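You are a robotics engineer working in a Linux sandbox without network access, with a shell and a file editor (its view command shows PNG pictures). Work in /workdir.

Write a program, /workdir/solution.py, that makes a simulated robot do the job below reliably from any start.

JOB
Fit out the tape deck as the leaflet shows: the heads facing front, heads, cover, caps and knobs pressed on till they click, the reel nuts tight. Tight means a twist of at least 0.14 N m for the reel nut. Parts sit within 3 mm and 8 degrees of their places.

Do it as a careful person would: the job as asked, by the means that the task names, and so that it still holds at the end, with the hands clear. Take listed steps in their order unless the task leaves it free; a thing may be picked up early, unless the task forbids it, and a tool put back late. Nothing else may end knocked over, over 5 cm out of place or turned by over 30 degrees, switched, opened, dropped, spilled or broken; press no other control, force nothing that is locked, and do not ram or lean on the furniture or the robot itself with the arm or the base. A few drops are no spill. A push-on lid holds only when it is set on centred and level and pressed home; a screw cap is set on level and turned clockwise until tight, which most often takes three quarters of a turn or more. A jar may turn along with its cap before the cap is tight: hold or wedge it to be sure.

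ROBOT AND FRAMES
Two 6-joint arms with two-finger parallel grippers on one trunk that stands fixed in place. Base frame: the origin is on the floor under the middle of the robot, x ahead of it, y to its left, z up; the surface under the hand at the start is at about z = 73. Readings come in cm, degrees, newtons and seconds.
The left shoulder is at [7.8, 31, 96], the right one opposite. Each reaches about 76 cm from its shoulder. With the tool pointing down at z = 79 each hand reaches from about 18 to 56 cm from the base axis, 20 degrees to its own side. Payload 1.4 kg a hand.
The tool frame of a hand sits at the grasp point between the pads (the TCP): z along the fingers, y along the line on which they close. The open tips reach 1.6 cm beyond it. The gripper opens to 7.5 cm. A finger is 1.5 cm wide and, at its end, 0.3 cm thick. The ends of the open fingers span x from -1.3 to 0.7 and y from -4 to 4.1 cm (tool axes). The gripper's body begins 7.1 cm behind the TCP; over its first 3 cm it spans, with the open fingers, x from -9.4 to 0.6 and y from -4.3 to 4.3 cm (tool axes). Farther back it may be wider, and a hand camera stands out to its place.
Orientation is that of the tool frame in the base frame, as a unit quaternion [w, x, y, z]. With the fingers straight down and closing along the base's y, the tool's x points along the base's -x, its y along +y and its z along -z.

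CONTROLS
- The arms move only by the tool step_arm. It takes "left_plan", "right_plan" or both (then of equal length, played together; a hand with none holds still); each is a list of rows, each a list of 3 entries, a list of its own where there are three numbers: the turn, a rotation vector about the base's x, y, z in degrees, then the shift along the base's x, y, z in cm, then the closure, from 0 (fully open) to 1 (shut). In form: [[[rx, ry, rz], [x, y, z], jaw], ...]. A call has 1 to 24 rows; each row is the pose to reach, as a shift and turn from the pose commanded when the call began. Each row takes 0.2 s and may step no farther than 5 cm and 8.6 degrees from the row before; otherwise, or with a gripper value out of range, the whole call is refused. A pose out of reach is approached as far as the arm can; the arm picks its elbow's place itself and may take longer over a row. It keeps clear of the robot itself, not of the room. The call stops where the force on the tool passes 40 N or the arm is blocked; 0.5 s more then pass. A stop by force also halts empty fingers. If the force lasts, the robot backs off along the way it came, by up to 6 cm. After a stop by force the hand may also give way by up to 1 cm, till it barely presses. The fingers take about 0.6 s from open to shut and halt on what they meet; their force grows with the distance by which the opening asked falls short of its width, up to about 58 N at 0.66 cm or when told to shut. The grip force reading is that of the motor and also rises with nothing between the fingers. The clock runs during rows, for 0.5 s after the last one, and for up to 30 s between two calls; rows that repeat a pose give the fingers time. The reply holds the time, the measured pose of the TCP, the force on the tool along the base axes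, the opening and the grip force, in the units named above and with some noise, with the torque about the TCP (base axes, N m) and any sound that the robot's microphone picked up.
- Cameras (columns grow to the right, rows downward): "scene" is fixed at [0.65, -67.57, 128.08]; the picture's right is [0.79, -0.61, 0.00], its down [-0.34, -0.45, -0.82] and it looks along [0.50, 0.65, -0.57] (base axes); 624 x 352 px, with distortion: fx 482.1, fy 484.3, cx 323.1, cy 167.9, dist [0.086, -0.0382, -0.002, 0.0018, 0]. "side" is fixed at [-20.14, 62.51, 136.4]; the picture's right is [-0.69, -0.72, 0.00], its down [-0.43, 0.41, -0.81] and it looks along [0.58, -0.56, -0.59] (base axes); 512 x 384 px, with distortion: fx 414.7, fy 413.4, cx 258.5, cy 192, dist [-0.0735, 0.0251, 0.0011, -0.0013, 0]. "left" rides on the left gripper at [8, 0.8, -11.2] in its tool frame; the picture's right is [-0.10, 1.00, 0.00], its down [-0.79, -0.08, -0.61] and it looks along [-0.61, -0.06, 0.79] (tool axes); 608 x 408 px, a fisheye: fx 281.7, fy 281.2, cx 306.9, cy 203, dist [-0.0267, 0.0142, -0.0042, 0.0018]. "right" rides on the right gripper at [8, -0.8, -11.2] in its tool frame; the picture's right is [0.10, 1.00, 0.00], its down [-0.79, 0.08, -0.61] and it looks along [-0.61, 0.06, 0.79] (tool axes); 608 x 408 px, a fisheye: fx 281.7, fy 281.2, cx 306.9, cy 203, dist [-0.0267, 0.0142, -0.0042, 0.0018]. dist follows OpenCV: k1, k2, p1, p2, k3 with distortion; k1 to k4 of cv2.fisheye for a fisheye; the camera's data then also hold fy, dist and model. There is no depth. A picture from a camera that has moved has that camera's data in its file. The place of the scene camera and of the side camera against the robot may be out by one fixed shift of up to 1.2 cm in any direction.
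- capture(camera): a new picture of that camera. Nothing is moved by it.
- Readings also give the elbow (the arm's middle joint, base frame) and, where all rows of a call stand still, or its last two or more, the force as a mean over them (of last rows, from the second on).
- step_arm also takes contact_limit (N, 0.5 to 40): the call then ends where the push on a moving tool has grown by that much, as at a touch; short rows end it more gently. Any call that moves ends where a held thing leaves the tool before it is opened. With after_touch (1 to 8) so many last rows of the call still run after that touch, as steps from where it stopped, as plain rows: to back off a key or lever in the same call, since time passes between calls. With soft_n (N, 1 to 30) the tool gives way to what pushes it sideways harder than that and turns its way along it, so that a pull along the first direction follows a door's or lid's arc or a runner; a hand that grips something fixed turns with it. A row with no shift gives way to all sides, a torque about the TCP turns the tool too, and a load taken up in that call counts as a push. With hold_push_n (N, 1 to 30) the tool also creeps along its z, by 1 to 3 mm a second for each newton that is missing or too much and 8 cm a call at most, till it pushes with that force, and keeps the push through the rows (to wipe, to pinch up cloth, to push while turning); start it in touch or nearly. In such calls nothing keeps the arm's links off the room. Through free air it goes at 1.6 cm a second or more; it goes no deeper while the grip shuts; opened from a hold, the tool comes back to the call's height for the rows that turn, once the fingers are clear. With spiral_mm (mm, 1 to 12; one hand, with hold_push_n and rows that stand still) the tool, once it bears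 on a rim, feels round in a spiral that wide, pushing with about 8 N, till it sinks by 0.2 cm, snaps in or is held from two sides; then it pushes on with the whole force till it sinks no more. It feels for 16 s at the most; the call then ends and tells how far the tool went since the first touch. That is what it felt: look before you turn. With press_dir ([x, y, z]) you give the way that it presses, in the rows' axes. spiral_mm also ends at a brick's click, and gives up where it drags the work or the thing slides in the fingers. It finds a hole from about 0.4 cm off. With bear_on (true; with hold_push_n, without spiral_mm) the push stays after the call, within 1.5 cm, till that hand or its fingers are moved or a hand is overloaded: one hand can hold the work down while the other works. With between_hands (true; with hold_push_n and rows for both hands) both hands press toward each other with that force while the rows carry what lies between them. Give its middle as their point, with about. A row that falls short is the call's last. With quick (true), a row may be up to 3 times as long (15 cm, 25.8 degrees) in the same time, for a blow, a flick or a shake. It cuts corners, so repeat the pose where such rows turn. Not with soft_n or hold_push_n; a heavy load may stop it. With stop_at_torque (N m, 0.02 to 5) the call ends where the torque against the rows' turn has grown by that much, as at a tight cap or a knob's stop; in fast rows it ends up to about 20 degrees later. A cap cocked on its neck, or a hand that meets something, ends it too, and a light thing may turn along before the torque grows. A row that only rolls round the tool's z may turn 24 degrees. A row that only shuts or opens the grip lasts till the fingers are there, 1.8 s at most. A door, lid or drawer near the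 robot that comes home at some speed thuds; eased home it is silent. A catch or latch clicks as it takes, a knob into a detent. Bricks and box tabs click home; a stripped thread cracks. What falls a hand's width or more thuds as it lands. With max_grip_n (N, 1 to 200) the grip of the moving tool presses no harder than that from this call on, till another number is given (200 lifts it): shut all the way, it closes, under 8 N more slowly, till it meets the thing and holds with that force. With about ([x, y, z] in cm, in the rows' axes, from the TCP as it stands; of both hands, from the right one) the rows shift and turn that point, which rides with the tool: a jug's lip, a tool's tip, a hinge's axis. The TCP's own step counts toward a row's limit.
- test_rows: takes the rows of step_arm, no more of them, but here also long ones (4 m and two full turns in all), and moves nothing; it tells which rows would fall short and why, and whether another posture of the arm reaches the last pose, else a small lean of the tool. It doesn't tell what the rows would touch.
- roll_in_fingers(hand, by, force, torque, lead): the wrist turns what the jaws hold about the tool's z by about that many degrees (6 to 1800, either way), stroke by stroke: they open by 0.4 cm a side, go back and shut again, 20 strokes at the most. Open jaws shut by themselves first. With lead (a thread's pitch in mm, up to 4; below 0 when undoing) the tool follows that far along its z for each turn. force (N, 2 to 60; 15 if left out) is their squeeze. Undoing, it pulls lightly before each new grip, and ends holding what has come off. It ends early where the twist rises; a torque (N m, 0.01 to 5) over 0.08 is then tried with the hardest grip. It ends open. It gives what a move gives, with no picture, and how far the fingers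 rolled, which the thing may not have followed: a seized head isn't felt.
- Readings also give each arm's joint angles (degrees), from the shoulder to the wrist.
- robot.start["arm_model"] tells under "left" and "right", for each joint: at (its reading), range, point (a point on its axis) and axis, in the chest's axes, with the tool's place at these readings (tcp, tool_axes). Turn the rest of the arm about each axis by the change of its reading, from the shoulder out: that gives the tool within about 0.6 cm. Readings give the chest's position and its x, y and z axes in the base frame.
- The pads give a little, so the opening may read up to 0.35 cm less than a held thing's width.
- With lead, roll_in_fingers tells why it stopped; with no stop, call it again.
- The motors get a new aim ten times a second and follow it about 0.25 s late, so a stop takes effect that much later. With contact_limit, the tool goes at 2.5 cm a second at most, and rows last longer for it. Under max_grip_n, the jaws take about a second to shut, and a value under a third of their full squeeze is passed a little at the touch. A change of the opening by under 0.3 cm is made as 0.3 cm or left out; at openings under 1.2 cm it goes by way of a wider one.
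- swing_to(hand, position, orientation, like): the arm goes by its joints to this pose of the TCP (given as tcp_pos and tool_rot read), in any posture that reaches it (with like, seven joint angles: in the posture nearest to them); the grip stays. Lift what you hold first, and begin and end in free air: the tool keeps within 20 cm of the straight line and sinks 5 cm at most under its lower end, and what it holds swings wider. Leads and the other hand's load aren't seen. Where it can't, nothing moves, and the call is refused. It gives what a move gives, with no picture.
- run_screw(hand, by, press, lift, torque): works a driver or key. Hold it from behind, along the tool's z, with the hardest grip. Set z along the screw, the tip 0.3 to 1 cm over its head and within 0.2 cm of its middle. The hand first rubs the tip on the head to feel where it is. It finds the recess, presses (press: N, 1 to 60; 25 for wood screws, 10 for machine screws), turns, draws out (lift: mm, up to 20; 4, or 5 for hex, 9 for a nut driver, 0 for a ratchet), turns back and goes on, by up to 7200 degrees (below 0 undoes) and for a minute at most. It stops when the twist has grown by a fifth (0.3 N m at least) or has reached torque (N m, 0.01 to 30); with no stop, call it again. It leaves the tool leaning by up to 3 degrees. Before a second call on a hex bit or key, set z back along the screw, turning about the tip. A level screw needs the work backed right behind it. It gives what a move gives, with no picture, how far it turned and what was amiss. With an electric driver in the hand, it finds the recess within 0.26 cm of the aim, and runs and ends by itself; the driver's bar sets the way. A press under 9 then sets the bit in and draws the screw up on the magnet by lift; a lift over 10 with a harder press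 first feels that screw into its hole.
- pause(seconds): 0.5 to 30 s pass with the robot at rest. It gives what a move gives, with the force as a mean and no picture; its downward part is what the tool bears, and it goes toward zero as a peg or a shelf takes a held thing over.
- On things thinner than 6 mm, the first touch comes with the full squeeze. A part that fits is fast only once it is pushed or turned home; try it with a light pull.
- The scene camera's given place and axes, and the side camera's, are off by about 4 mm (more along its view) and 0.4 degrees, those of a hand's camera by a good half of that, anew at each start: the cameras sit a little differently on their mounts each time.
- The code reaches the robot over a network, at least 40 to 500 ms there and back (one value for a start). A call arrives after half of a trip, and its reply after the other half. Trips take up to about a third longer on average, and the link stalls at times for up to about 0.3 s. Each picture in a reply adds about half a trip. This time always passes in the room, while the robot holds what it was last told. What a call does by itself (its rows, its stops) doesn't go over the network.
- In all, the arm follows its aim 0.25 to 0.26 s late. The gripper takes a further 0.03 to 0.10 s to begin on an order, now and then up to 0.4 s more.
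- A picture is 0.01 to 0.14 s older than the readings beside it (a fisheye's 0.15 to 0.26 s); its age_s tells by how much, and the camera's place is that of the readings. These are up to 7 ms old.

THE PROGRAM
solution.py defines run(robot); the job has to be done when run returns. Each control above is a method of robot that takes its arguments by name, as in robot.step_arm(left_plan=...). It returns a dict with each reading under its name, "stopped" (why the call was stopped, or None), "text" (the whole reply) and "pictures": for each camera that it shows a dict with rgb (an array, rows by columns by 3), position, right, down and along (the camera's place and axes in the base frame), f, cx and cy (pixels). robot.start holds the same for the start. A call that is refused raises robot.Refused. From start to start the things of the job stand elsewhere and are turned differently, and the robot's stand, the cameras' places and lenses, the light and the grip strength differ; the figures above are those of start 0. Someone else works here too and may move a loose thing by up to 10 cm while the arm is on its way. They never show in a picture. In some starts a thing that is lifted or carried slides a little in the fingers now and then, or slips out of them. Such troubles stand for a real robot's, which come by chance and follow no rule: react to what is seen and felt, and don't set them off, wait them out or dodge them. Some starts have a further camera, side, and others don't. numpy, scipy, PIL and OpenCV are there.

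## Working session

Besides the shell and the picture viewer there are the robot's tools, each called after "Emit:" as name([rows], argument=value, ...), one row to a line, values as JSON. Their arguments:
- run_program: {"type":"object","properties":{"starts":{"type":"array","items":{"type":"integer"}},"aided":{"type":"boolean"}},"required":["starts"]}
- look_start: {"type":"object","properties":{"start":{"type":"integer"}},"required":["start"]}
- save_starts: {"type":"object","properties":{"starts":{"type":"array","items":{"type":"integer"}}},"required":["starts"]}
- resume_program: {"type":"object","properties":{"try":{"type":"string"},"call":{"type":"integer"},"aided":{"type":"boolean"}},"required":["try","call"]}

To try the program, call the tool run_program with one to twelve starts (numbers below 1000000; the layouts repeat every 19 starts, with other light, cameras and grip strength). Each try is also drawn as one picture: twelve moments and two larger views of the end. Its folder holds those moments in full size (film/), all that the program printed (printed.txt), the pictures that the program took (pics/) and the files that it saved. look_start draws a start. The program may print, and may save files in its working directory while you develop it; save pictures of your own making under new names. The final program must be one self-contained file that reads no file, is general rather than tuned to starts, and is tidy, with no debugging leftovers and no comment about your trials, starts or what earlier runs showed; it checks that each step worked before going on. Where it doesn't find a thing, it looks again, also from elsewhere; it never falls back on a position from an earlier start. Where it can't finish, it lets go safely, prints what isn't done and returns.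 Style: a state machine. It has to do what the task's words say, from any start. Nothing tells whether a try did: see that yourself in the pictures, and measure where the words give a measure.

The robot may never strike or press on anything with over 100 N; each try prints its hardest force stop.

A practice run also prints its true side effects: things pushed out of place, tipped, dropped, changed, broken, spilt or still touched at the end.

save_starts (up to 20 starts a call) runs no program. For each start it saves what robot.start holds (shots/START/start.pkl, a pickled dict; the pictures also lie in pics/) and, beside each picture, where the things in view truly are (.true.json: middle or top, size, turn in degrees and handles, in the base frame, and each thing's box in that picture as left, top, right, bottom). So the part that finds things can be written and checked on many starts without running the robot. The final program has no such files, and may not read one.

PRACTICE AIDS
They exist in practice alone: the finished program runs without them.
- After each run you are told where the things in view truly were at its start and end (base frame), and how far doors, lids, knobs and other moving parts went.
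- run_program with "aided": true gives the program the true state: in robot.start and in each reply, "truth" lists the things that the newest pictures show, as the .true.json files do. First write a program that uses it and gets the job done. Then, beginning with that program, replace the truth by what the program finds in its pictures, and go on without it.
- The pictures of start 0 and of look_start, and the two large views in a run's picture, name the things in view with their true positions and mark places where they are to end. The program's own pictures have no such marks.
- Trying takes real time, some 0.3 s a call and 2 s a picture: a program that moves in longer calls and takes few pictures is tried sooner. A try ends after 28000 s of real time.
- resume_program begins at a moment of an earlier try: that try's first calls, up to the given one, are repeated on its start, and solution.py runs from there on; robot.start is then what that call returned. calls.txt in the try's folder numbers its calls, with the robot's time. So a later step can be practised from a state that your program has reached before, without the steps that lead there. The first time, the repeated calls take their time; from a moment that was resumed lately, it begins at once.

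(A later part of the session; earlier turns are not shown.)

```bash
cd /workdir && ls && wc -l src/*.py && cat solution.py && cat dev/runner.py
```

```text
dev
pics
runs
shots
solution.py
src
start0
v
    98 src/a_geometry.py
   104 src/b_shapes.py
    72 src/c_kinematics.py
   214 src/d_pictures.py
   201 src/e_scene.py
   252 src/f_calibration.py
   185 src/g_arm.py
   243 src/h_finding.py
   367 src/i_planning.py
   640 src/j_job.py
  2376 total
import sys; sys.path.insert(0,'/workdir/dev')
import runner
def run(robot):
    n=runner.number()
    steps={116:lambda s:s[:3], 113:lambda s:s[:3], 115:lambda s:s[2:6], 117:lambda s:s[5:]}[n]
    runner.main(robot,steps,1500)
"""dev runner: loads src/* as module sol, logs notes, checkpoints the job at each state"""
import sys,os,types,pickle,time,traceback,io,glob,shutil
sys.path.insert(0,'/workdir/dev')
import lib
def module(note=None):
    m=types.ModuleType('sol'); sys.modules['sol']=m
    if note: m.note=note
    lib.load(m.__dict__); m.np.set_printoptions(suppress=True,precision=2,linewidth=250,legacy='1.25')
    return m
def constants(m):
    c={k:v for k,v in vars(m).items() if isinstance(v,(m.Kind,m.Body,m.Thing))}
    c.update({f'HEADS{k}':h for k,h in enumerate(m.HEADS)}); return c
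def dumps(m,job,extra):
    ids={id(v):k for k,v in constants(m).items()}; ids[id(job.robot)]='robot'
    f=io.BytesIO(); p=pickle.Pickler(f); p.persistent_id=lambda o:ids.get(id(o)); p.dump((job,extra)); return f.getvalue()
def loads(m,data,robot):
    c=constants(m); c['robot']=robot
    u=pickle.Unpickler(io.BytesIO(data)); u.persistent_load=c.__getitem__; return u.load()
def checkpoints(run):
    out=[]
    with open(f'/workdir/runs/{run}/states.pkl','rb') as f:
        while True:
            try: out.append(pickle.load(f))
            except (EOFError,pickle.UnpicklingError): return out
def fmt(a):
    import numpy as np
    if isinstance(a,(float,np.floating)): return '%.2f'%a
    if isinstance(a,(list,tuple)): return '('+' '.join(map(fmt,a))+')'
    if isinstance(a,np.ndarray) and a.ndim==1: return '['+' '.join(('%.2f'%x).replace('0.','.',1) if abs(x)<1 and a.dtype.kind=='f' else '%.1f'%x if a.dtype.kind=='f' else str(x) for x in a)+']'
    return str(a)
def main(robot,steps=None,seconds=3600,resume=None,patch=None):
    lib.watchdog(seconds); robot=lib.Recorder(robot); log=open('log.txt','w'); T0=time.time(); C0=time.process_time()
    def note(*a): print('%4d'%robot.n,*map(fmt,a),file=log,flush=True)
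    m=module(note); states=open('states.pkl','wb')
    open('source.py','w').write(''.join(open(f).read() for f in sorted(glob.glob('/workdir/src/[a-z]_*.py'))))
    if patch: patch(m)
    if resume:
        n,name,data=[c for c in checkpoints(resume[0]) if c[0]==resume[1]][resume[2] if len(resume)>2 else -1]
        job,_=loads(m,data,robot); job.state=m.State[name]; robot.n=n
    else:
        job=m.Job(robot)
        if steps is not None: job.steps=steps(job.steps)
    for s in m.State:
        def wrap(f,s=s):
            def g(self,*a):
                if not a: pickle.dump((robot.n,s.name,dumps(m,self,None)),states); states.flush()
                return f(self,*a)
            return g
        setattr(m.Job,s.value,wrap(getattr(m.Job,s.value)))
    try: job.run()
    except Exception: traceback.print_exc(file=sys.stdout); traceback.print_exc(file=log)
    print('real %.0f cpu %.0f calls %d'%(time.time()-T0,time.process_time()-C0,robot.n))
def number(): return int(os.getcwd().split('start')[-1].split('_')[0])
```

```bash
cd /workdir && cat src/a_geometry.py src/b_shapes.py src/c_kinematics.py
```

```text
import copy
import enum
import functools
import itertools
import math
import operator
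import time
from dataclasses import dataclass

import cv2
import numpy as np
from scipy.spatial import ConvexHull
from scipy.spatial.transform import Rotation

# Lengths are in cm and angles in degrees unless a name says otherwise; poses are 4 x 4 matrices.

# ---------------------------------------------------------------------------------------------- geometry

EX, EY, EZ = np.eye(3)
NO_SHIFT = np.zeros((1, 3))
first, inverse = operator.itemgetter(0), np.linalg.inv


def length(v):
    return np.sqrt(np.einsum('...k,...k', v, v))


def unit(v):
    return v / (length(v)[..., None] + 1e-12)


def cross(a, b):
    return a[..., (1, 2, 0)] * b[..., (2, 0, 1)] - a[..., (2, 0, 1)] * b[..., (1, 2, 0)]


def rotation(vector):
    """The rotation matrix of a rotation vector in radians."""
    return cv2.Rodrigues(np.array(vector, float))[0]


def turn(axis, degrees):
    return rotation(np.asarray(axis, float) * math.radians(degrees))


def rotation_vector(matrix):
    return Rotation.from_matrix(matrix).as_rotvec()


def angle_between(a, b):
    return math.degrees(math.acos(np.clip(unit(a) @ unit(b), -1, 1)))


def align(a, b):
    """The least rotation that takes the direction a to b."""
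    return turn(unit(cross(a, b)), angle_between(a, b))


def heading(v):
    return math.degrees(math.atan2(v[1], v[0]))


def pose(position=(0, 0, 0), axes=None):
    t = np.eye(4)
    t[:3, 3] = position
    if axes is not None:
        t[:3, :3] = axes
    return t


def apply(t, points):
    return np.asarray(points, float) @ t[:3, :3].T + t[:3, 3]


def moved(t, shift=(0, 0, 0), spin=(0, 0, 0), about=None):
    """The pose t, turned by spin (radians, world axes) about a point or its own origin, then shifted."""
    about = t[:3, 3] if about is None else np.asarray(about, float)
    r = rotation(spin)
    return pose(r @ (t[:3, 3] - about) + about + shift, r @ t[:3, :3])


def difference(a, b):
    """The shift and the rotation vector (radians) that take the pose b to a."""
    return np.r_[a[:3, 3] - b[:3, 3], rotation_vector(a[:3, :3] @ b[:3, :3].T)]


def square_axes(columns):
    u, _, v = np.linalg.svd(np.array(columns, float).T)
    return u @ v


def spread(low, high, step):
    """Evenly spaced values from low to high, about a step apart."""
    return np.linspace(low, high, max(2, int(round(abs(high - low) / step)) + 1))


def grid(*axes):
    """All combinations of the values along the axes, as an array whose last index picks the axis."""
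    return np.stack(np.meshgrid(*axes, indexing='ij'), axis=-1)


# ---------------------------------------------------------------------------------------------- shapes

class Solid:
    """A convex body, given by its corners."""

    def __init__(self, corners):
        self.corners = np.reshape(corners, (-1, 3)).astype(float)
        planes = np.unique(ConvexHull(self.corners).equations.round(5), axis=0)
        self.normals, self.offsets = planes[:, :3], planes[:, 3]


def segment(a, b, step):
    """Points along a straight edge, each with the edge's direction: an array of rows of six."""
    a, b = np.array(a, float), np.array(b, float)
    count = max(1, int(round(length(b - a) / step)))
    points = a + np.outer((np.arange(count) + 0.5) / count, b - a)
    return np.c_[points, np.tile(unit(b - a), (count, 1))]


def circle(radius, z, step, x=0.0, y=0.0):
    a = np.linspace(0, 2 * np.pi, max(12, int(2 * np.pi * radius / step)), endpoint=False)
    return np.c_[x + radius * np.cos(a), y + radius * np.sin(a), z + 0 * a, -np.sin(a), np.cos(a), 0 * a]


def rectangle(x0, x1, y0, y1, z, step):
    corners = [(x0, y0, z), (x1, y0, z), (x1, y1, z), (x0, y1, z)]
    return np.vstack([segment(a, b, step) for a, b in zip(corners, corners[1:] + corners[:1])])


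def placed(t, edges):
    """Edge points and their directions, carried along by a pose."""
    return np.c_[apply(t, edges[:, :3]), edges[:, 3:6] @ t[:3, :3].T, edges[:, 6:]]


def block(x0, x1, y0, y1, z0, z1):
    return Solid(grid((x0, x1), (y0, y1), (z0, z1)))


def drum(radius, z0, z1, x=0.0, y=0.0):
    return Solid([circle(radius, z, radius * 0.39, x, y)[:, :3] for z in (z0, z1)])


class Body:
    """A union of convex solids, with points spread over its skin."""

    def __init__(self, solids, skin):
        self.solids = solids
        corners = np.vstack([s.corners for s in solids])
        self.skin = np.vstack([corners, skin])
        self.low, self.high = corners.min(0), corners.max(0)
        self.centre = (self.low + self.high) / 2
        self.radius = length(corners - self.centre).max()
        self.balls = np.array([np.r_[s.corners.mean(0), length(s.corners - s.corners.mean(0)).max()] for s in solids])

    def hides(self, eye, points, margin):
        """Whether the body, grown by a margin, stands between the eye and each point."""
        hidden, rays = np.zeros(len(points), bool), points - eye
        centres = self.balls[:, :3] - eye
        in_line = length(centres) ** 2 - (unit(rays) @ centres.T) ** 2 < (self.balls[:, 3] + margin) ** 2
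        for k in np.nonzero(in_line.any(0))[0]:
            solid, near = self.solids[k], in_line[:, k]
            slope = solid.normals @ rays[near].T + 1e-9
            crossing = (margin - solid.normals @ eye - solid.offsets)[:, None] / slope
            hidden[near] |= np.where(slope < 0, crossing, 0).max(0) < np.where(slope > 0, crossing, 1).min(0).clip(max=1)
        return hidden


class Shape(Body):
    """A thing made of upright drums (radius, bottom, top[, x, y]) and blocks (ranges of x, y and z)."""

    def __init__(self, drums=(), blocks=(), rings=(), step=0.25):
        self.drums = [(*d, 0.0, 0.0)[:5] for d in drums]
        self.blocks, self.step = np.reshape(blocks, (-1, 3, 2)), step
        edges = [circle(r, z, step, x, y) for r, z0, z1, x, y in self.drums for z in (z0, z1)]
        for x0, x1, y0, y1, z0, z1 in blocks:
            edges += [rectangle(x0, x1, y0, y1, z, step) for z in (z0, z1)]
            edges += [segment((x, y, z0), (x, y, z1), step) for x in (x0, x1) for y in (y0, y1)]
        waists = [circle(r, z, 0.5, x, y) for r, z0, z1, x, y in self.drums for z in spread(z0, z1, 0.6)[1:-1]]
        super().__init__([drum(*d) for d in self.drums] + [block(*b) for b in blocks], np.vstack(edges + waists)[::2, :3])
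        self.edges = np.vstack(edges + [circle(r, z, step) for r, z in rings])

    def distances(self, points):
        """How far each point lies from the shape; below zero inside."""
        (x, y, z), nearest = points.T, np.inf
        beyond = [[np.hypot(x - a, y - b) - radius, np.maximum(z0 - z, z - z1)] for radius, z0, z1, a, b in self.drums]
        beyond += [np.maximum(ends[:, 0] - points, points - ends[:, 1]).T for ends in self.blocks]
        for gaps in map(np.array, beyond):
            nearest = np.minimum(nearest, length(gaps.clip(min=0).T) + gaps.max(0).clip(max=0))
        return nearest

    def outline(self, eye):
        """The edges and flanks that show from an eye point (all in the shape's own frame)."""
        edges = [self.edges]
        for radius, z0, z1, x, y in self.drums:
            toward = np.array([eye[0] - x, eye[1] - y, 0.0])
            if length(toward) > 2 * radius:
                angle = math.degrees(math.acos(radius / length(toward)))
                for side in (-1, 1):
                    foot = (x, y, 0) + radius * turn(EZ, side * angle) @ unit(toward)
                    edges.append(segment(foot + z0 * EZ, foot + z1 * EZ, self.step))
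        edges = np.vstack(edges)
        return edges[~self.hides(eye, edges[:, :3], -0.02)]


# ---------------------------------------------------------------------------------------------- kinematics

JOINTS = [0, 1, 3, 4, 5, 6]  # the readings hold a seventh, fixed joint
LINK_MASSES = np.array([1.2, 1.0, 0.4, 0.35, 0.8])  # kg; rough, they only shape the sag


def turns(axis, angles):
    """Rotation matrices about one axis, for an array of angles in radians."""
    return Rotation.from_rotvec(np.outer(angles, axis)).as_matrix()


def signed_angles(a, b, axis):
    """The angles (radians) about an axis that take the directions a to b."""
    return np.arctan2(cross(a, b) @ axis, np.sum(a * b, axis=-1) - (a @ axis) * (b @ axis))


class Kinematics:
    """The arm as its motors know it. Joint angles are in radians."""

    def __init__(self, model, chest):
        self.rest = np.radians(np.array(model['at'])[JOINTS])
        self.limits = np.radians(np.array(model['range'])[JOINTS])
        self.points = apply(chest, np.array(model['point'])[JOINTS])
        self.axes = unit(np.array(model['axis'])[JOINTS] @ chest[:3, :3].T)
        self.tool = chest @ pose(model['tcp'], square_axes(model['tool_axes']))
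        self.wrist = self.points[5] + self.axes[5] * ((self.points[4] - self.points[5]) @ self.axes[5])

    def forward(self, q):
        """The tool's pose, and a point on and the direction of each joint's axis."""
        t, points, axes = np.eye(4), [], []
        for point, axis, angle in zip(self.points, self.axes, q - self.rest):
            points.append(apply(t, point))
            axes.append(t[:3, :3] @ axis)
            r = rotation(axis * angle)
            t = t @ pose(point - r @ point, r)
        return t @ self.tool, np.array(points), np.array(axes)

    def solve(self, poses, offsets=0.0):
        """Joint angles (less offsets) for an array of tool poses, and how many degrees each keeps from the arm's limits."""
        poses = np.reshape(poses, (-1, 4, 4))
        (up, pitch, _, _, yaw, roll), (base, shoulder, elbow, forearm_end, _, _) = self.axes, self.points
        change = poses[:, :3, :3] @ self.tool[:3, :3].T
        wrist = poses[:, :3, 3] + change @ (self.wrist - self.tool[:3, 3])
        q1 = signed_angles(self.wrist - base, wrist - base, up)
        back = turns(up, -q1)
        wrist, change = base + np.einsum('nij,nj->ni', back, wrist - base), back @ change
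        pointing = change @ roll
        q5 = (np.arcsin(np.clip(pointing @ pitch, -1, 1)) - np.arcsin(roll @ pitch)) * np.sign(cross(yaw, roll) @ pitch)
        yawed = turns(yaw, q5)
        lean = signed_angles(yawed @ roll, pointing, pitch)
        leaned = turns(pitch, lean)
        q6 = signed_angles(yaw, np.einsum('nji,nj->ni', leaned @ yawed, change @ yaw), roll)
        span = wrist - leaned @ (self.wrist - forearm_end) - shoulder
        upper, fore = elbow - shoulder, forearm_end - elbow
        bend = (np.sum(span ** 2, axis=1) - upper @ upper - fore @ fore) / (2 * length(upper) * length(fore))
        bend_at_rest = signed_angles(upper, fore, pitch)
        q3 = np.sign(bend_at_rest) * np.arccos(np.clip(bend, -1, 1)) - bend_at_rest
        q2 = signed_angles(upper + turns(pitch, q3) @ fore, span, pitch)
        q = self.rest + np.c_[q1, q2, q3, lean - q2 - q3, q5, q6] - offsets
        q[:, 3:] = (q[:, 3:] - self.limits[3:].mean(1) + np.pi) % (2 * np.pi) - np.pi + self.limits[3:].mean(1)
        room = np.degrees(np.minimum(q - self.limits[:, 0], self.limits[:, 1] - q))
        room[:, 2] = (room[:, 2] - 17) / 3 - 100 * np.maximum(bend - 1, 0)  # in a straight arm, friction reads as a great force
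        return q, room.min(1)

    def gravity(self, tool, points, axes):
        """The torque (N m) of the arm's weight about each joint."""
        centres = np.array([points[1:3].mean(0), points[2:4].mean(0), points[3:5].mean(0), points[5],
                            apply(tool, (-3.5, 0, -10))])
        moments = cross(centres[None] - points[:, None], -EZ) * LINK_MASSES[:, None] * 0.0981
        return np.einsum('jkc,jc,jk->j', moments, axes, np.triu(np.ones((6, 6)))[:, 1:])
```

```bash
cd /workdir && cat src/d_pictures.py src/e_scene.py
```

```text
# ---------------------------------------------------------------------------------------------- pictures

def sample(image, pixels):
    """An image's values at fractional pixels, given in an array of any shape."""
    flat = np.reshape(pixels, (-1, 2)).astype(np.float32)
    padded = np.vstack([flat, np.zeros((-len(flat) % 1024 + 1024, 2), np.float32)]).reshape(-1, 1024, 2)
    values = cv2.remap(image, padded, None, cv2.INTER_LINEAR).reshape(-1, *image.shape[2:])
    return values[:len(flat)].reshape(pixels.shape[:-1] + image.shape[2:])


def doubled(directions):
    """Directions in a picture with their angles doubled, so that opposite ones are the same."""
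    x, y = directions.T
    return np.c_[x * x - y * y, 2 * x * y]


class View:
    """A hand camera's picture, with the poses of the camera and the hand."""

    def __init__(self, picture, camera, tool, fingers):
        self.camera, self.tool, self.fingers = camera, tool, fingers
        self.focal = np.array([picture['f'], picture['fy']])
        self.middle = np.array([picture['cx'], picture['cy']])
        self.lens = np.r_[picture['dist'][3::-1], 1.0]
        rgb = np.asarray(picture['rgb'])
        self.colour = cv2.GaussianBlur(rgb.astype(np.float32), (0, 0), 0.6)
        rows, columns = np.nonzero(cv2.blur(rgb.max(2), (5, 5)) > 25)
        rim = np.percentile(np.hypot(columns - self.middle[0], rows - self.middle[1]), 99.95)
        lit = np.zeros(rgb.shape[:2], np.uint8)
        cv2.circle(lit, tuple(int(c) for c in self.middle), int(rim) - 3, 1, -1)
        self.lit = cv2.erode(lit, np.ones((7, 7), np.uint8), borderValue=0)
        self.grains, self.muted, self.white = {}, np.zeros((*rgb.shape[:2], 2), np.float32), np.zeros(3)
        self.placed = False  # by the marks that it shows
        self.trusted = True  # unless those marks aren't where they should be

    @property
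    def eye(self):
        return self.camera[:3, 3]

    @property
    def hand(self):
        return Thing('hand', self.fingers, self.tool)

    def in_hand(self):
        """The same view with the tool's frame for its world."""
        view = copy.copy(self)
        view.camera, view.tool = inverse(self.tool) @ self.camera, np.eye(4)
        return view

    def pixels(self, points):
        x = (points - self.eye) @ self.camera[:3, :3]
        off_axis = np.hypot(x[..., 0], x[..., 1]) + 1e-9
        angle = np.arctan2(off_axis, x[..., 2])
        return x[..., :2] * (angle * np.polyval(self.lens, np.minimum(angle, 1.5) ** 2) / off_axis)[..., None] * self.focal + self.middle

    def rays(self, pixels):
        m = (pixels - self.middle) / self.focal
        bent = np.linalg.norm(m, axis=-1, keepdims=True) + 1e-9
        angle = bent
        for _ in range(5):
            angle = bent / np.polyval(self.lens, np.minimum(angle, 1.5) ** 2)
        return np.concatenate([m * np.sin(angle) / bent, np.cos(angle)], axis=-1) @ self.camera[:3, :3].T

    def shows(self, points, things=(), margin=0.12):
        """Which points lie in the picture, hidden neither by the hand nor by one of the things."""
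        shown = sample(self.lit, self.pixels(points)) > 0
        for thing, grown in [(self.hand, margin)] + [(t, -0.03) for t in self.blockers(points[shown], things)]:
            shown[shown] = ~thing.hides(self.eye, points[shown], grown)
        return shown

    def blockers(self, points, things):
        """Those of the things that may stand in the way to some of the points."""
        if not len(things) or not len(points):
            return []
        centres, radii = np.array([t.centre for t in things]) - self.eye, np.array([t.shape.radius for t in things])
        ahead = centres @ unit(points - self.eye).T
        in_line = length(centres) ** 2 - ahead.max(1).clip(0) ** 2 < radii ** 2
        return list(itertools.compress(things, in_line & (length(centres) - radii < length(points - self.eye).max())))

    def tints(self, points):
        """The colours at points, against the mat's."""
        return self.tints_at(self.pixels(points))

    def tints_at(self, pixels):
        return np.log(sample(self.colour, pixels) + 10) @ TINTS.T - self.white

    def shifted(self, points, shifts):
        """About where some points that lie close together show, for each of several shifts of them all."""
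        middle = points.mean(0)
        return self.pixels(points) + (self.pixels(middle + shifts) - self.pixels(middle))[:, None]

    def crossings(self, edges):
        """Where edges lie in the picture, and their directions there."""
        pixels = self.pixels(edges[:, :3])
        return pixels, unit(self.pixels(edges[:, :3] + 0.02 * edges[:, 3:6]) - pixels)

    def match(self, edges, reach):
        """Looks across each edge, so many pixels to either side, for its true place in the picture.

        Rows of six look for any change of colour. Rows of ten also name the mix of red, green and blue that is
        higher on the edge's left, and whether it is a thin line. Returns the normals of the planes through the
        eye in which the edges were found, and a weight for each, which is zero where there was none.
        """
        pixels, along = self.crossings(edges)
        across = np.c_[along[:, 1], -along[:, 0]]
        steps = np.arange(-reach - 2.5, reach + 2.6, 0.5)
        line = pixels[:, None] + steps[:, None] * across[:, None]
        profile = sum(sample(self.colour, line + a * along[:, None]) for a in (-1, 0, 1)) / 3
        brightness = profile.mean((1, 2))[:, None] + 25
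        if edges.shape[1] == 6:
            response = length(profile[:, 6:-2] - profile[:, 2:-6]) / 1.7
        else:
            p = np.einsum('nkc,nc->nk', profile, edges[:, 6:9])
            response = np.where(edges[:, 9:] > 0, 1.4 * (2 * p[:, 4:-4] - p[:, :-8] - p[:, 8:]), p[:, 6:-2] - p[:, 2:-6])
        before, here, after = (response[:, k:k + response.shape[1] - 2] / brightness for k in range(3))
        steps = steps[5:-5]
        peaks = np.where((here >= before) & (here >= after) & (here > 0.05), np.minimum(here, 0.3) + 0.1 * here, 0)
        best = np.arange(len(edges)), np.argmax(peaks * np.exp(-0.5 * (steps / reach) ** 2), axis=1)
        shift = steps[best[1]] + 0.25 * (before - after)[best] / np.minimum((before - 2 * here + after)[best], -1e-6)
        found = pixels + shift.clip(-reach - 1, reach + 1)[:, None] * across
        return unit(cross(self.rays(found), edges[:, 3:6])), np.minimum(1, peaks[best] / 0.15)

    def misfit(self, points, normals):
        """How many pixels points lie off their planes, and how that changes per cm of their motion."""
        offset = points - self.eye
        slope = normals * (self.focal[0] / length(offset))[:, None]
        return np.sum(slope * offset, axis=1), slope

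    def mute(self, edges):
        """Takes edges that are known to be there out of the grain."""
        edges = edges[self.shows(edges[:, :3])]
        ends = [self.pixels(edges[:, :3] + side * edges[:, 3:6]) for side in (-0.35, 0.35)]
        for a, b, direction in zip(*np.round(ends).astype(int), doubled(unit(ends[1] - ends[0]))):
            cv2.line(self.muted, a, b, direction, 4)

    def grain(self, blur):
        """The direction of the picture's edges as a field of doubled angles, of length 0 (no edge) to 1."""
        if blur not in self.grains:
            image = np.sqrt(cv2.GaussianBlur(self.colour, (0, 0), 0.5) + 10)
            gx, gy = (cv2.Sobel(image, -1, *d, scale=1 / 8) for d in ((1, 0), (0, 1)))
            xx, yy, xy = (gx * gx).mean(2), (gy * gy).mean(2), (gx * gy).mean(2)
            field = np.dstack([yy - xx, -2 * xy]) / (xx + yy + 0.15 ** 2)[..., None]
            field *= 1 - np.sum(unit(field) * self.muted, axis=2, keepdims=True).clip(0) ** 4
            self.grains[blur] = cv2.GaussianBlur(field, (0, 0), blur) if blur else field
        return self.grains[blur]

    def corners(self):
        """How many edges of different directions meet about each pixel."""
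        strength = length(self.grain(0))
        return cv2.GaussianBlur(strength ** 2, (0, 0), 8) - length(cv2.GaussianBlur(self.grain(0) * strength[..., None], (0, 0), 8))

    def support(self, edges, shifts, blur):
        """How well the picture bears out edges, summed over them, for each of several shifts of the whole."""
        return np.einsum('snc,nc->s', sample(self.grain(blur), self.shifted(edges[:, :3], shifts)), doubled(self.crossings(edges)[1]))


def robust_weights(misfit, scale):
    return 1 / (1 + (misfit / scale) ** 2) ** 2 / scale ** 2


def seen_edges(shape, at, view, things):
    edges = placed(at, shape.outline(apply(inverse(at), view.eye)))
    return edges[view.shows(edges[:, :3], things)]


def support(shape, at, views, things=(), shifts=NO_SHIFT, blur=0):
    """How well the views bear out a shape at a pose (0 to 1), for each shift. What is barely in sight gets little."""
    total, count = np.zeros(len(shifts)), 0
    for view in views:
        edges = seen_edges(shape, at, view, things)
        if len(edges):
            total += view.support(edges, shifts, blur)
            count += len(edges)
    return total / (count + 15)


def refine(shape, at, views, freedom, things=(), reaches=(2.5, 1.5, 1.5), expected=None):
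    """Fits a shape's pose to its edges in the views.

    The columns of freedom are the ways in which the pose may differ from the expected one: shifts and spins about
    the shape's middle, each of the size that is to be reckoned with.
    """
    expected = at if expected is None else expected
    pivot = apply(expected, shape.centre)

    def pose_at(amounts):
        motion = freedom @ amounts
        return moved(expected, motion[:3], motion[3:], pivot)

    amounts = np.linalg.pinv(freedom) @ np.r_[apply(at, shape.centre) - pivot, difference(at, expected)[3:]]
    for reach in reaches:
        at, matches = pose_at(amounts), []
        for view in views:
            edges = seen_edges(shape, at, view, things)
            if len(edges):
                matches.append((view, apply(inverse(at), edges[:, :3]), *view.match(edges, reach)))
        for scale in np.geomspace(max(0.5, reach / 2), 0.5, 4):
            at, information, pull = pose_at(amounts), np.eye(len(amounts)), -amounts
            for view, own, normals, weights in matches:
                points = apply(at, own)
                misfit, slope = view.misfit(points, normals)
                jacobian = np.c_[slope, cross(points - apply(at, shape.centre), slope)] @ freedom
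                weighted = jacobian.T * weights * robust_weights(misfit, scale) * 0.25
                information, pull = information + weighted @ jacobian, pull - weighted @ misfit
            amounts = amounts + np.linalg.solve(information, pull)
    return pose_at(amounts)


def freedom_of(shifts=(), spins=()):
    """The matrix for refine from shifts (cm) and spins (rotation vectors in degrees)."""
    return np.array([np.r_[s, 0, 0, 0] for s in shifts] + [np.r_[0, 0, 0, np.radians(s)] for s in spins]).T


# ---------------------------------------------------------------------------------------------- the things

# The world frame lies in the middle of the mat's top: x to the robot's right, y away from it, z up.
# The deck's frame lies in the middle of its plate: x to the right as seen from its front, y to its back.

MAT_HEIGHT = 73.9  # roughly, in the robot's base frame
MAT_INNER, MAT_OUTER = (42.38, 14.85), (42.92, 15.43)
TABLE_Z, PLATE_Z = -0.9, 5.0
TABLE_X, TABLE_Y = (-50.3, 52.0), (-19.5, 40.0)
PLATE = (17.0, 12.49)

SLOTS = [(-3.4, -5.2), (0.0, -5.2), (3.4, -5.2)]
CAPSTAN, PINCH_POST, GUIDE_POSTS = (9.4, -4.6), (9.4, -7.2), [(-14.0, -4.5), (14.2, -4.5)]
KNOB_POSTS = [(-5.0, -10.2), (-9.5, -10.2), (-14.0, -10.2)]
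SPINDLES = [(-8.5, 5.0), (8.5, 5.0)]
POSTS = [(CAPSTAN, 2.2), (PINCH_POST, 3.2)] + [(p, 3.2) for p in GUIDE_POSTS] + [(p, 1.5) for p in KNOB_POSTS]

DECK = Shape(drums=[d for p, top in POSTS for d in ((0.65, 0, 0.4, *p), (0.3, 0.4, top, *p))]
             + [d for p in SPINDLES for d in ((1.2, 0, 0.3, *p), (0.38, 0.3, 4.7, *p))]
             + [(0.25, 0, 1.8, x, -5.2) for x in (-6, 6)],
             blocks=[(-17.6, 17.6, -13.1, 13.1, -5, -0.05), (-5.05, 5.05, -6.2, -4.2, 0, 0.79),
                     (-0.7, 5.3, -11.5, -10.1, 0, 0.6)], step=0.5)
POSTS_ONLY = Shape(DECK.drums, DECK.blocks[1:].reshape(-1, 6), step=5)
MAT = Shape(blocks=[(-MAT_OUTER[0], MAT_OUTER[0], -MAT_OUTER[1], MAT_OUTER[1], TABLE_Z, 0)], step=1.0)
HOLDER = Shape(blocks=[(-1.2, 1.2, -0.8, 0.8, 0, 1.0)])
STAND = Shape([(2.4, 0, 3.2), (0.35, 3.2, 4.2)], step=0.6)
HEAD = Shape(drums=[(0.93, 0.15, 1.8, 0, -0.26)], blocks=[(-0.98, 0.98, -0.78, 0.78, 0, 1.96), (-0.6, 0.6, -0.2, 0.2, -0.65, 0)])
COVER = Shape(blocks=[(-6.68, 6.68, -1.59, 1.59, 3.0, 3.29), (-6.68, 6.68, 1.3, 1.59, 0, 3.0),
                      (-6.68, -5.3, -1.59, 1.3, 0, 3.0), (5.3, 6.68, -1.59, 1.3, 0, 3.0)], step=0.5)
SLEEVE = Shape([(0.66, 0, 2.2)], rings=[(0.32, 2.2)])
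PINCH_ROLLER = Shape([(1.49, 0.1, 1.6)], rings=[(0.66, 1.6), (0.31, 1.6)])
GUIDE_ROLLER = Shape([(1.17, 0, 0.15), (0.87, 0.15, 1.45), (1.17, 1.45, 1.6)], rings=[(0.33, 0), (0.33, 1.6)])
CAP = Shape([(0.78, 0, 1.53)])
KNOB = Shape([(1.09, 0, 1.64)])
REEL_TABLE = Shape([(1.2, 0, 1.0), (2.7, 1.0, 1.6)], rings=[(0.42, 1.6)])
REEL = Shape([(6.3, 0, 0.1), (2.2, 0.1, 1.1), (6.3, 1.1, 1.2)], rings=[(2.16, 1.2), (0.42, 1.2)], step=0.6)
NUT = Shape([(1.07, 0, 0.5), (1.47, 0.5, 1.7)], rings=[(0.42, 1.7)])


# Colours as brightness, warmth and greenness against the mat's (logarithmic), each with its spread
TINTS = np.array([[1 / 3, 1 / 3, 1 / 3], [0.5, 0, -0.5], [-0.25, 0.5, -0.25]])
BLACK, CHROME = ((-0.4, 0.08, 0.01), (0.28, 0.08, 0.05)), ((0.6, 0.12, -0.01), (0.42, 0.16, 0.08))
RED, GREEN = ((0.2, 0.55, -0.22), (0.4, 0.2, 0.09)), ((0.0, -0.04, 0.32), (0.35, 0.12, 0.1))
BLUE, CREAM = ((0.1, -0.33, -0.05), (0.4, 0.14, 0.06)), ((0.58, 0.17, 0.03), (0.3, 0.08, 0.05))
AMBER, BRASS = ((0.2, 0.57, 0.15), (0.45, 0.13, 0.06)), ((-0.2, 0.48, 0.13), (0.5, 0.17, 0.07))
ORANGE, WOOD = ((0.15, 0.8, 0.1), (0.4, 0.16, 0.08)), ((0.35, 0.38, 0.05), (0.4, 0.11, 0.06))
SILVER, TAPE = ((0.5, 0.17, 0.02), (0.3, 0.09, 0.05)), ((-0.3, 0.4, -0.02), (0.35, 0.12, 0.06))
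RUBBER, MIRROR = ((-0.6, 0.07, 0.0), (0.24, 0.08, 0.05)), ((0.55, 0.06, 0.0), (0.6, 0.13, 0.06))
GREY_BLACK, SHADE = ((-0.22, 0.04, 0.01), (0.3, 0.08, 0.05)), ((-0.6, 0.1, 0.0), (0.5, 0.4, 0.15))
FLOOR_TINTS = {TABLE_Z: (0.1, 0.05, 0.09), 0.0: (0, 0, 0), PLATE_Z: (0.92, 0.12, 0.03)}


def painted(colour, *points):
    """Spots on a thing's surface: rows of a place, the colour there and that colour's spread."""
    points = np.vstack([np.reshape(p, (-1, np.shape(p)[-1]))[:, :3] for p in points])
    return np.c_[points, np.tile(np.ravel(colour), (len(points), 1))]


def rings_of(colour, *rings):
    return painted(colour, *[circle(radius, z, 2.0) for radius, z in rings])


def head_spots(colour):
    return np.vstack([painted(colour, grid((-0.6, 0, 0.6), (-0.4, 0.5), (0, 1.96)), grid((-0.98, 0.98), (-0.4, 0.4), (0.4, 1.0, 1.6)),
                              grid((-0.6, 0, 0.6), (0.78,), (0.4, 1.6))),
                      painted(MIRROR, grid((-0.3, 0.3), (-1.15,), (0.5, 1.0, 1.5))),
                      painted(AMBER, grid((-0.3, 0.3), (-0.2, 0.2), (-0.4,)), grid((-0.6, 0.6), (0,), (-0.2, -0.45)))])


@dataclass(eq=False)
class Kind:
    """A sort of part: its shape, the colours on it, how many there are and the ways in which it can lie."""
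    name: str
    shape: Shape
    colours: list  # those that stand out against the mat
    spots: np.ndarray
    count: int
    undersides: tuple  # the directions that may point down, the usual one first
    round: bool = True
    reversible: bool = False
    stand: Shape = None  # what it may be kept on
    stand_height: float = 0.0
    plain: float = 1.0  # the sight that leaves no doubt
    shading: float = 0.0  # by how much its sides are darker than its top

    def spot_normals(self):
        return unit(np.array([self.shape.distances(self.spots[:, :3] + step) - self.shape.distances(self.spots[:, :3] - step)
                              for step in 0.1 * np.eye(3)]).T)


ENDS_OR_SIDE = (-EZ, EZ, EX)
HEADS = [Kind(f'{name} head', HEAD, [colour] * (name != 'erase'), head_spots(colour), 1, (-EX, EX, EY, EZ, -EY),
              round=False, stand=HOLDER, stand_height=1.0, plain=0.95, shading=0.55)
         for name, colour in (('erase', GREY_BLACK), ('record', RED), ('play', GREEN))]
SLEEVES = Kind('capstan sleeve', SLEEVE, [BRASS], rings_of(BRASS, (0.5, 0), (0.66, 0.6), (0.66, 1.6), (0.5, 2.2)), 1, (-EZ, EX), reversible=True)
PINCH_ROLLERS = Kind('pinch roller', PINCH_ROLLER, [RUBBER, BRASS], np.vstack([rings_of(RUBBER, (1.1, 0.1), (1.49, 0.8), (1.1, 1.6)),
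                                                              rings_of(BRASS, (0.5, 0.1), (0.5, 1.6))]), 1, (-EZ, EX), reversible=True)
GUIDE_ROLLERS = Kind('guide roller', GUIDE_ROLLER, [CHROME], np.vstack([rings_of(CHROME, (0.8, 0), (0.87, 0.8), (0.8, 1.6)),
                                                              rings_of(SHADE, (0.1, 0), (0.1, 1.6))[::2]]), 2, (-EZ, EX), reversible=True)
CAPS = Kind('cap', CAP, [BLUE], np.vstack([rings_of(BLUE, (0.55, 0), (0.78, 0.8), (0.55, 1.53), (0.1, 1.53)), rings_of(SHADE, (0.1, 0))]), 3, ENDS_OR_SIDE)
KNOBS = Kind('knob', KNOB, [CREAM], np.vstack([rings_of(CREAM, (0.75, 0), (1.09, 0.8), (0.75, 1.64), (0.1, 1.64)), rings_of(SHADE, (0.1, 0))]), 3, ENDS_OR_SIDE)
COVERS = Kind('cover', COVER, [ORANGE], painted(ORANGE, grid(spread(-6, 6, 2), (-1, 1), (3.0, 3.29)), grid(spread(-6, 6, 2), (1.3, 1.59), (1.5,)),
                                      grid((-6, 6), (-1.59,), (0.7, 1.5, 2.3))), 1, (-EZ, EZ, EY, -EY), round=False)
REEL_TABLES = Kind('reel table', REEL_TABLE, [BLACK], rings_of(BLACK, (0.9, 0), (2.2, 1.0), (1.2, 1.6), (2.2, 1.6)), 2, (-EZ, EZ, unit(np.array([1, 0, -1.5]))))
REELS = Kind('reel', REEL, [SILVER], rings_of(SILVER, (2.6, 0), (5.8, 0), (2.6, 1.2), (5.8, 1.2)), 2, (-EZ,), reversible=True, stand=STAND, stand_height=3.2)
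NUTS = Kind('reel nut', NUT, [AMBER], rings_of(AMBER, (0.75, 0), (1.47, 1.1), (1.0, 1.7)), 2, ENDS_OR_SIDE)
HOLDERS = Kind('holder', HOLDER, [WOOD], painted(WOOD, grid((-0.95, 0, 0.95), (-0.55, 0.55), (1.0,)), grid((-0.6, 0.6), (-0.8, 0.8), (0.5,))), 3, (-EZ,), round=False)
# The kinds in groups that can be mistaken for one another, the plainest first
LOOK_ALIKES = [[REELS], [COVERS], [REEL_TABLES], [NUTS], [CAPS], [PINCH_ROLLERS], [KNOBS, GUIDE_ROLLERS], [SLEEVES], [HOLDERS], HEADS[:0:-1], HEADS[:1]]
KINDS = [kind for group in LOOK_ALIKES for kind in group]


@dataclass(eq=False)
class Thing:
    name: str
    shape: Body
    pose: np.ndarray
    kind: Kind = None
    sight: float = 0.0

    @property
    def centre(self):
        return apply(self.pose, self.shape.centre)

    def hides(self, eye, points, margin):
        back = inverse(self.pose)
        return self.shape.hides(apply(back, eye), apply(back, points), margin)

    def distances(self, points):
        return self.shape.distances(apply(inverse(self.pose), points))


def marked(edges, mix, thin=False):
    """Edges with what View.match needs to tell them from others."""
    return np.c_[edges, np.tile([*mix, thin], (len(edges), 1))]


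def mat_marks():
    (x, y), (outer_x, outer_y), bright = MAT_INNER, MAT_OUTER, np.ones(3) / 3
    lines = [segment((4.928 * k, -14, 0), (4.928 * k, 14, 0), 1.5) for k in range(-8, 9)]
    lines += [segment((-42, 4.812 * k, 0), (42, 4.812 * k, 0), 1.5) for k in range(-2, 3)]
    return (marked(rectangle(-x, x, -y, y, 0, 0.7), (-0.8, -0.2, 0.3)),
            marked(rectangle(-outer_x, outer_x, -outer_y, outer_y, 0, 0.7), (1, -0.5, 0)),
            marked(np.vstack(lines), bright, thin=True))


def deck_marks():
    (x, y), bright = PLATE, np.ones(3) / 3
    marks = [marked(rectangle(-x, x, -y, y, 0, 0.55), bright), marked(segment((-16, -3, 0), (16, -3, 0), 1), bright)]
    marks += [marked(circle(6.58, 0, 0.8, *p), -bright, thin=True) for p in SPINDLES]
    marks += [marked(circle(1.19, 0.15, 0.6, *p), -bright) for p in SPINDLES]
    for (x, y), ink in zip(SLOTS, (-bright, (0, -0.6, -0.4), (-1, 0, 0))):
        marks.append(marked(rectangle(x - 1.51, x + 1.51, -8.41, -7.38, 0, 0.35), ink))
        marks.append(marked(rectangle(x - 0.63, x + 0.63, y - 0.23, y + 0.23, 0.8, 0.35), -bright))
    return np.vstack(marks)


MAT_RIM, MAT_EDGE, MAT_LINES = mat_marks()
DECK_MARKS = deck_marks()


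# ---------------------------------------------------------------------------------------------- the hand

FULL_OPENING = 7.5
TIP = np.array([0.1, 0.0, 1.5])  # between the ends of the fingers, in the tool's frame
# A finger's cross-sections: z, the far end of its x range, and its inner and outer face beyond the opening's edge
FINGER = [(1.55, -0.45, 0.0, 0.3), (-1.2, -2.9, 0.08, 0.8), (-5.1, -6.4, 0.25, 2.45), (-7.1, -9.4, 0.25, 2.5)]
FINGER_NEAR = 0.7
FINGER_EDGES = [((-1.19, -0.02, 0.7), (-4.14, 0.16, -2.6)), ((0.68, 2.44, -5.1), (0.66, 1.13, -1.9)),
                ((0.68, 0.74, -0.9), (0.7, 0.39, 1.0)), ((0.6, 0.06, 1.42), (0.6, 0.24, 1.42))]


def ridges(solid, step):
    """Points along all lines between a solid's corners, which include its edges."""
    return np.vstack([segment(a, b, step)[:, :3] for a, b in itertools.combinations(solid.corners, 2)])


def hand_at(opening, camera=False):
    """The fingers and the gripper's body in the tool's frame, if wanted with the motor and the camera on its stalk."""
    return hand_body(round(opening * 20) / 20, camera)


@functools.cache
def hand_body(opening, camera):
    def section(side, z, far, inner, outer):
        return grid((far, FINGER_NEAR), side * (opening / 2 + np.array([inner, outer])), (z,))

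    solids = [Solid([section(side, *a), section(side, *b)]) for a, b in zip(FINGER, FINGER[1:]) for side in (-1, 1)]
    skin = np.vstack([ridges(s, 2.0) for s in solids])
    solids.append(block(-9.4, 0.7, -4.3, 4.3, -10.1, -6.3))
    if camera:
        solids += [drum(3.2, -20, -10.1, -4.4), block(-2, 7.5, -1.3, 1.3, -13.4, -11.9), block(7.4, 10.2, -2.0, 2.0, -13.7, -11.4)]
    return Body(solids, skin)


def finger_edges(opening):
    return np.vstack([segment(*(np.array(ends) + EY * opening / 2) * (1, side, 1), 0.15)
                      for ends in FINGER_EDGES for side in (-1, 1)])
```

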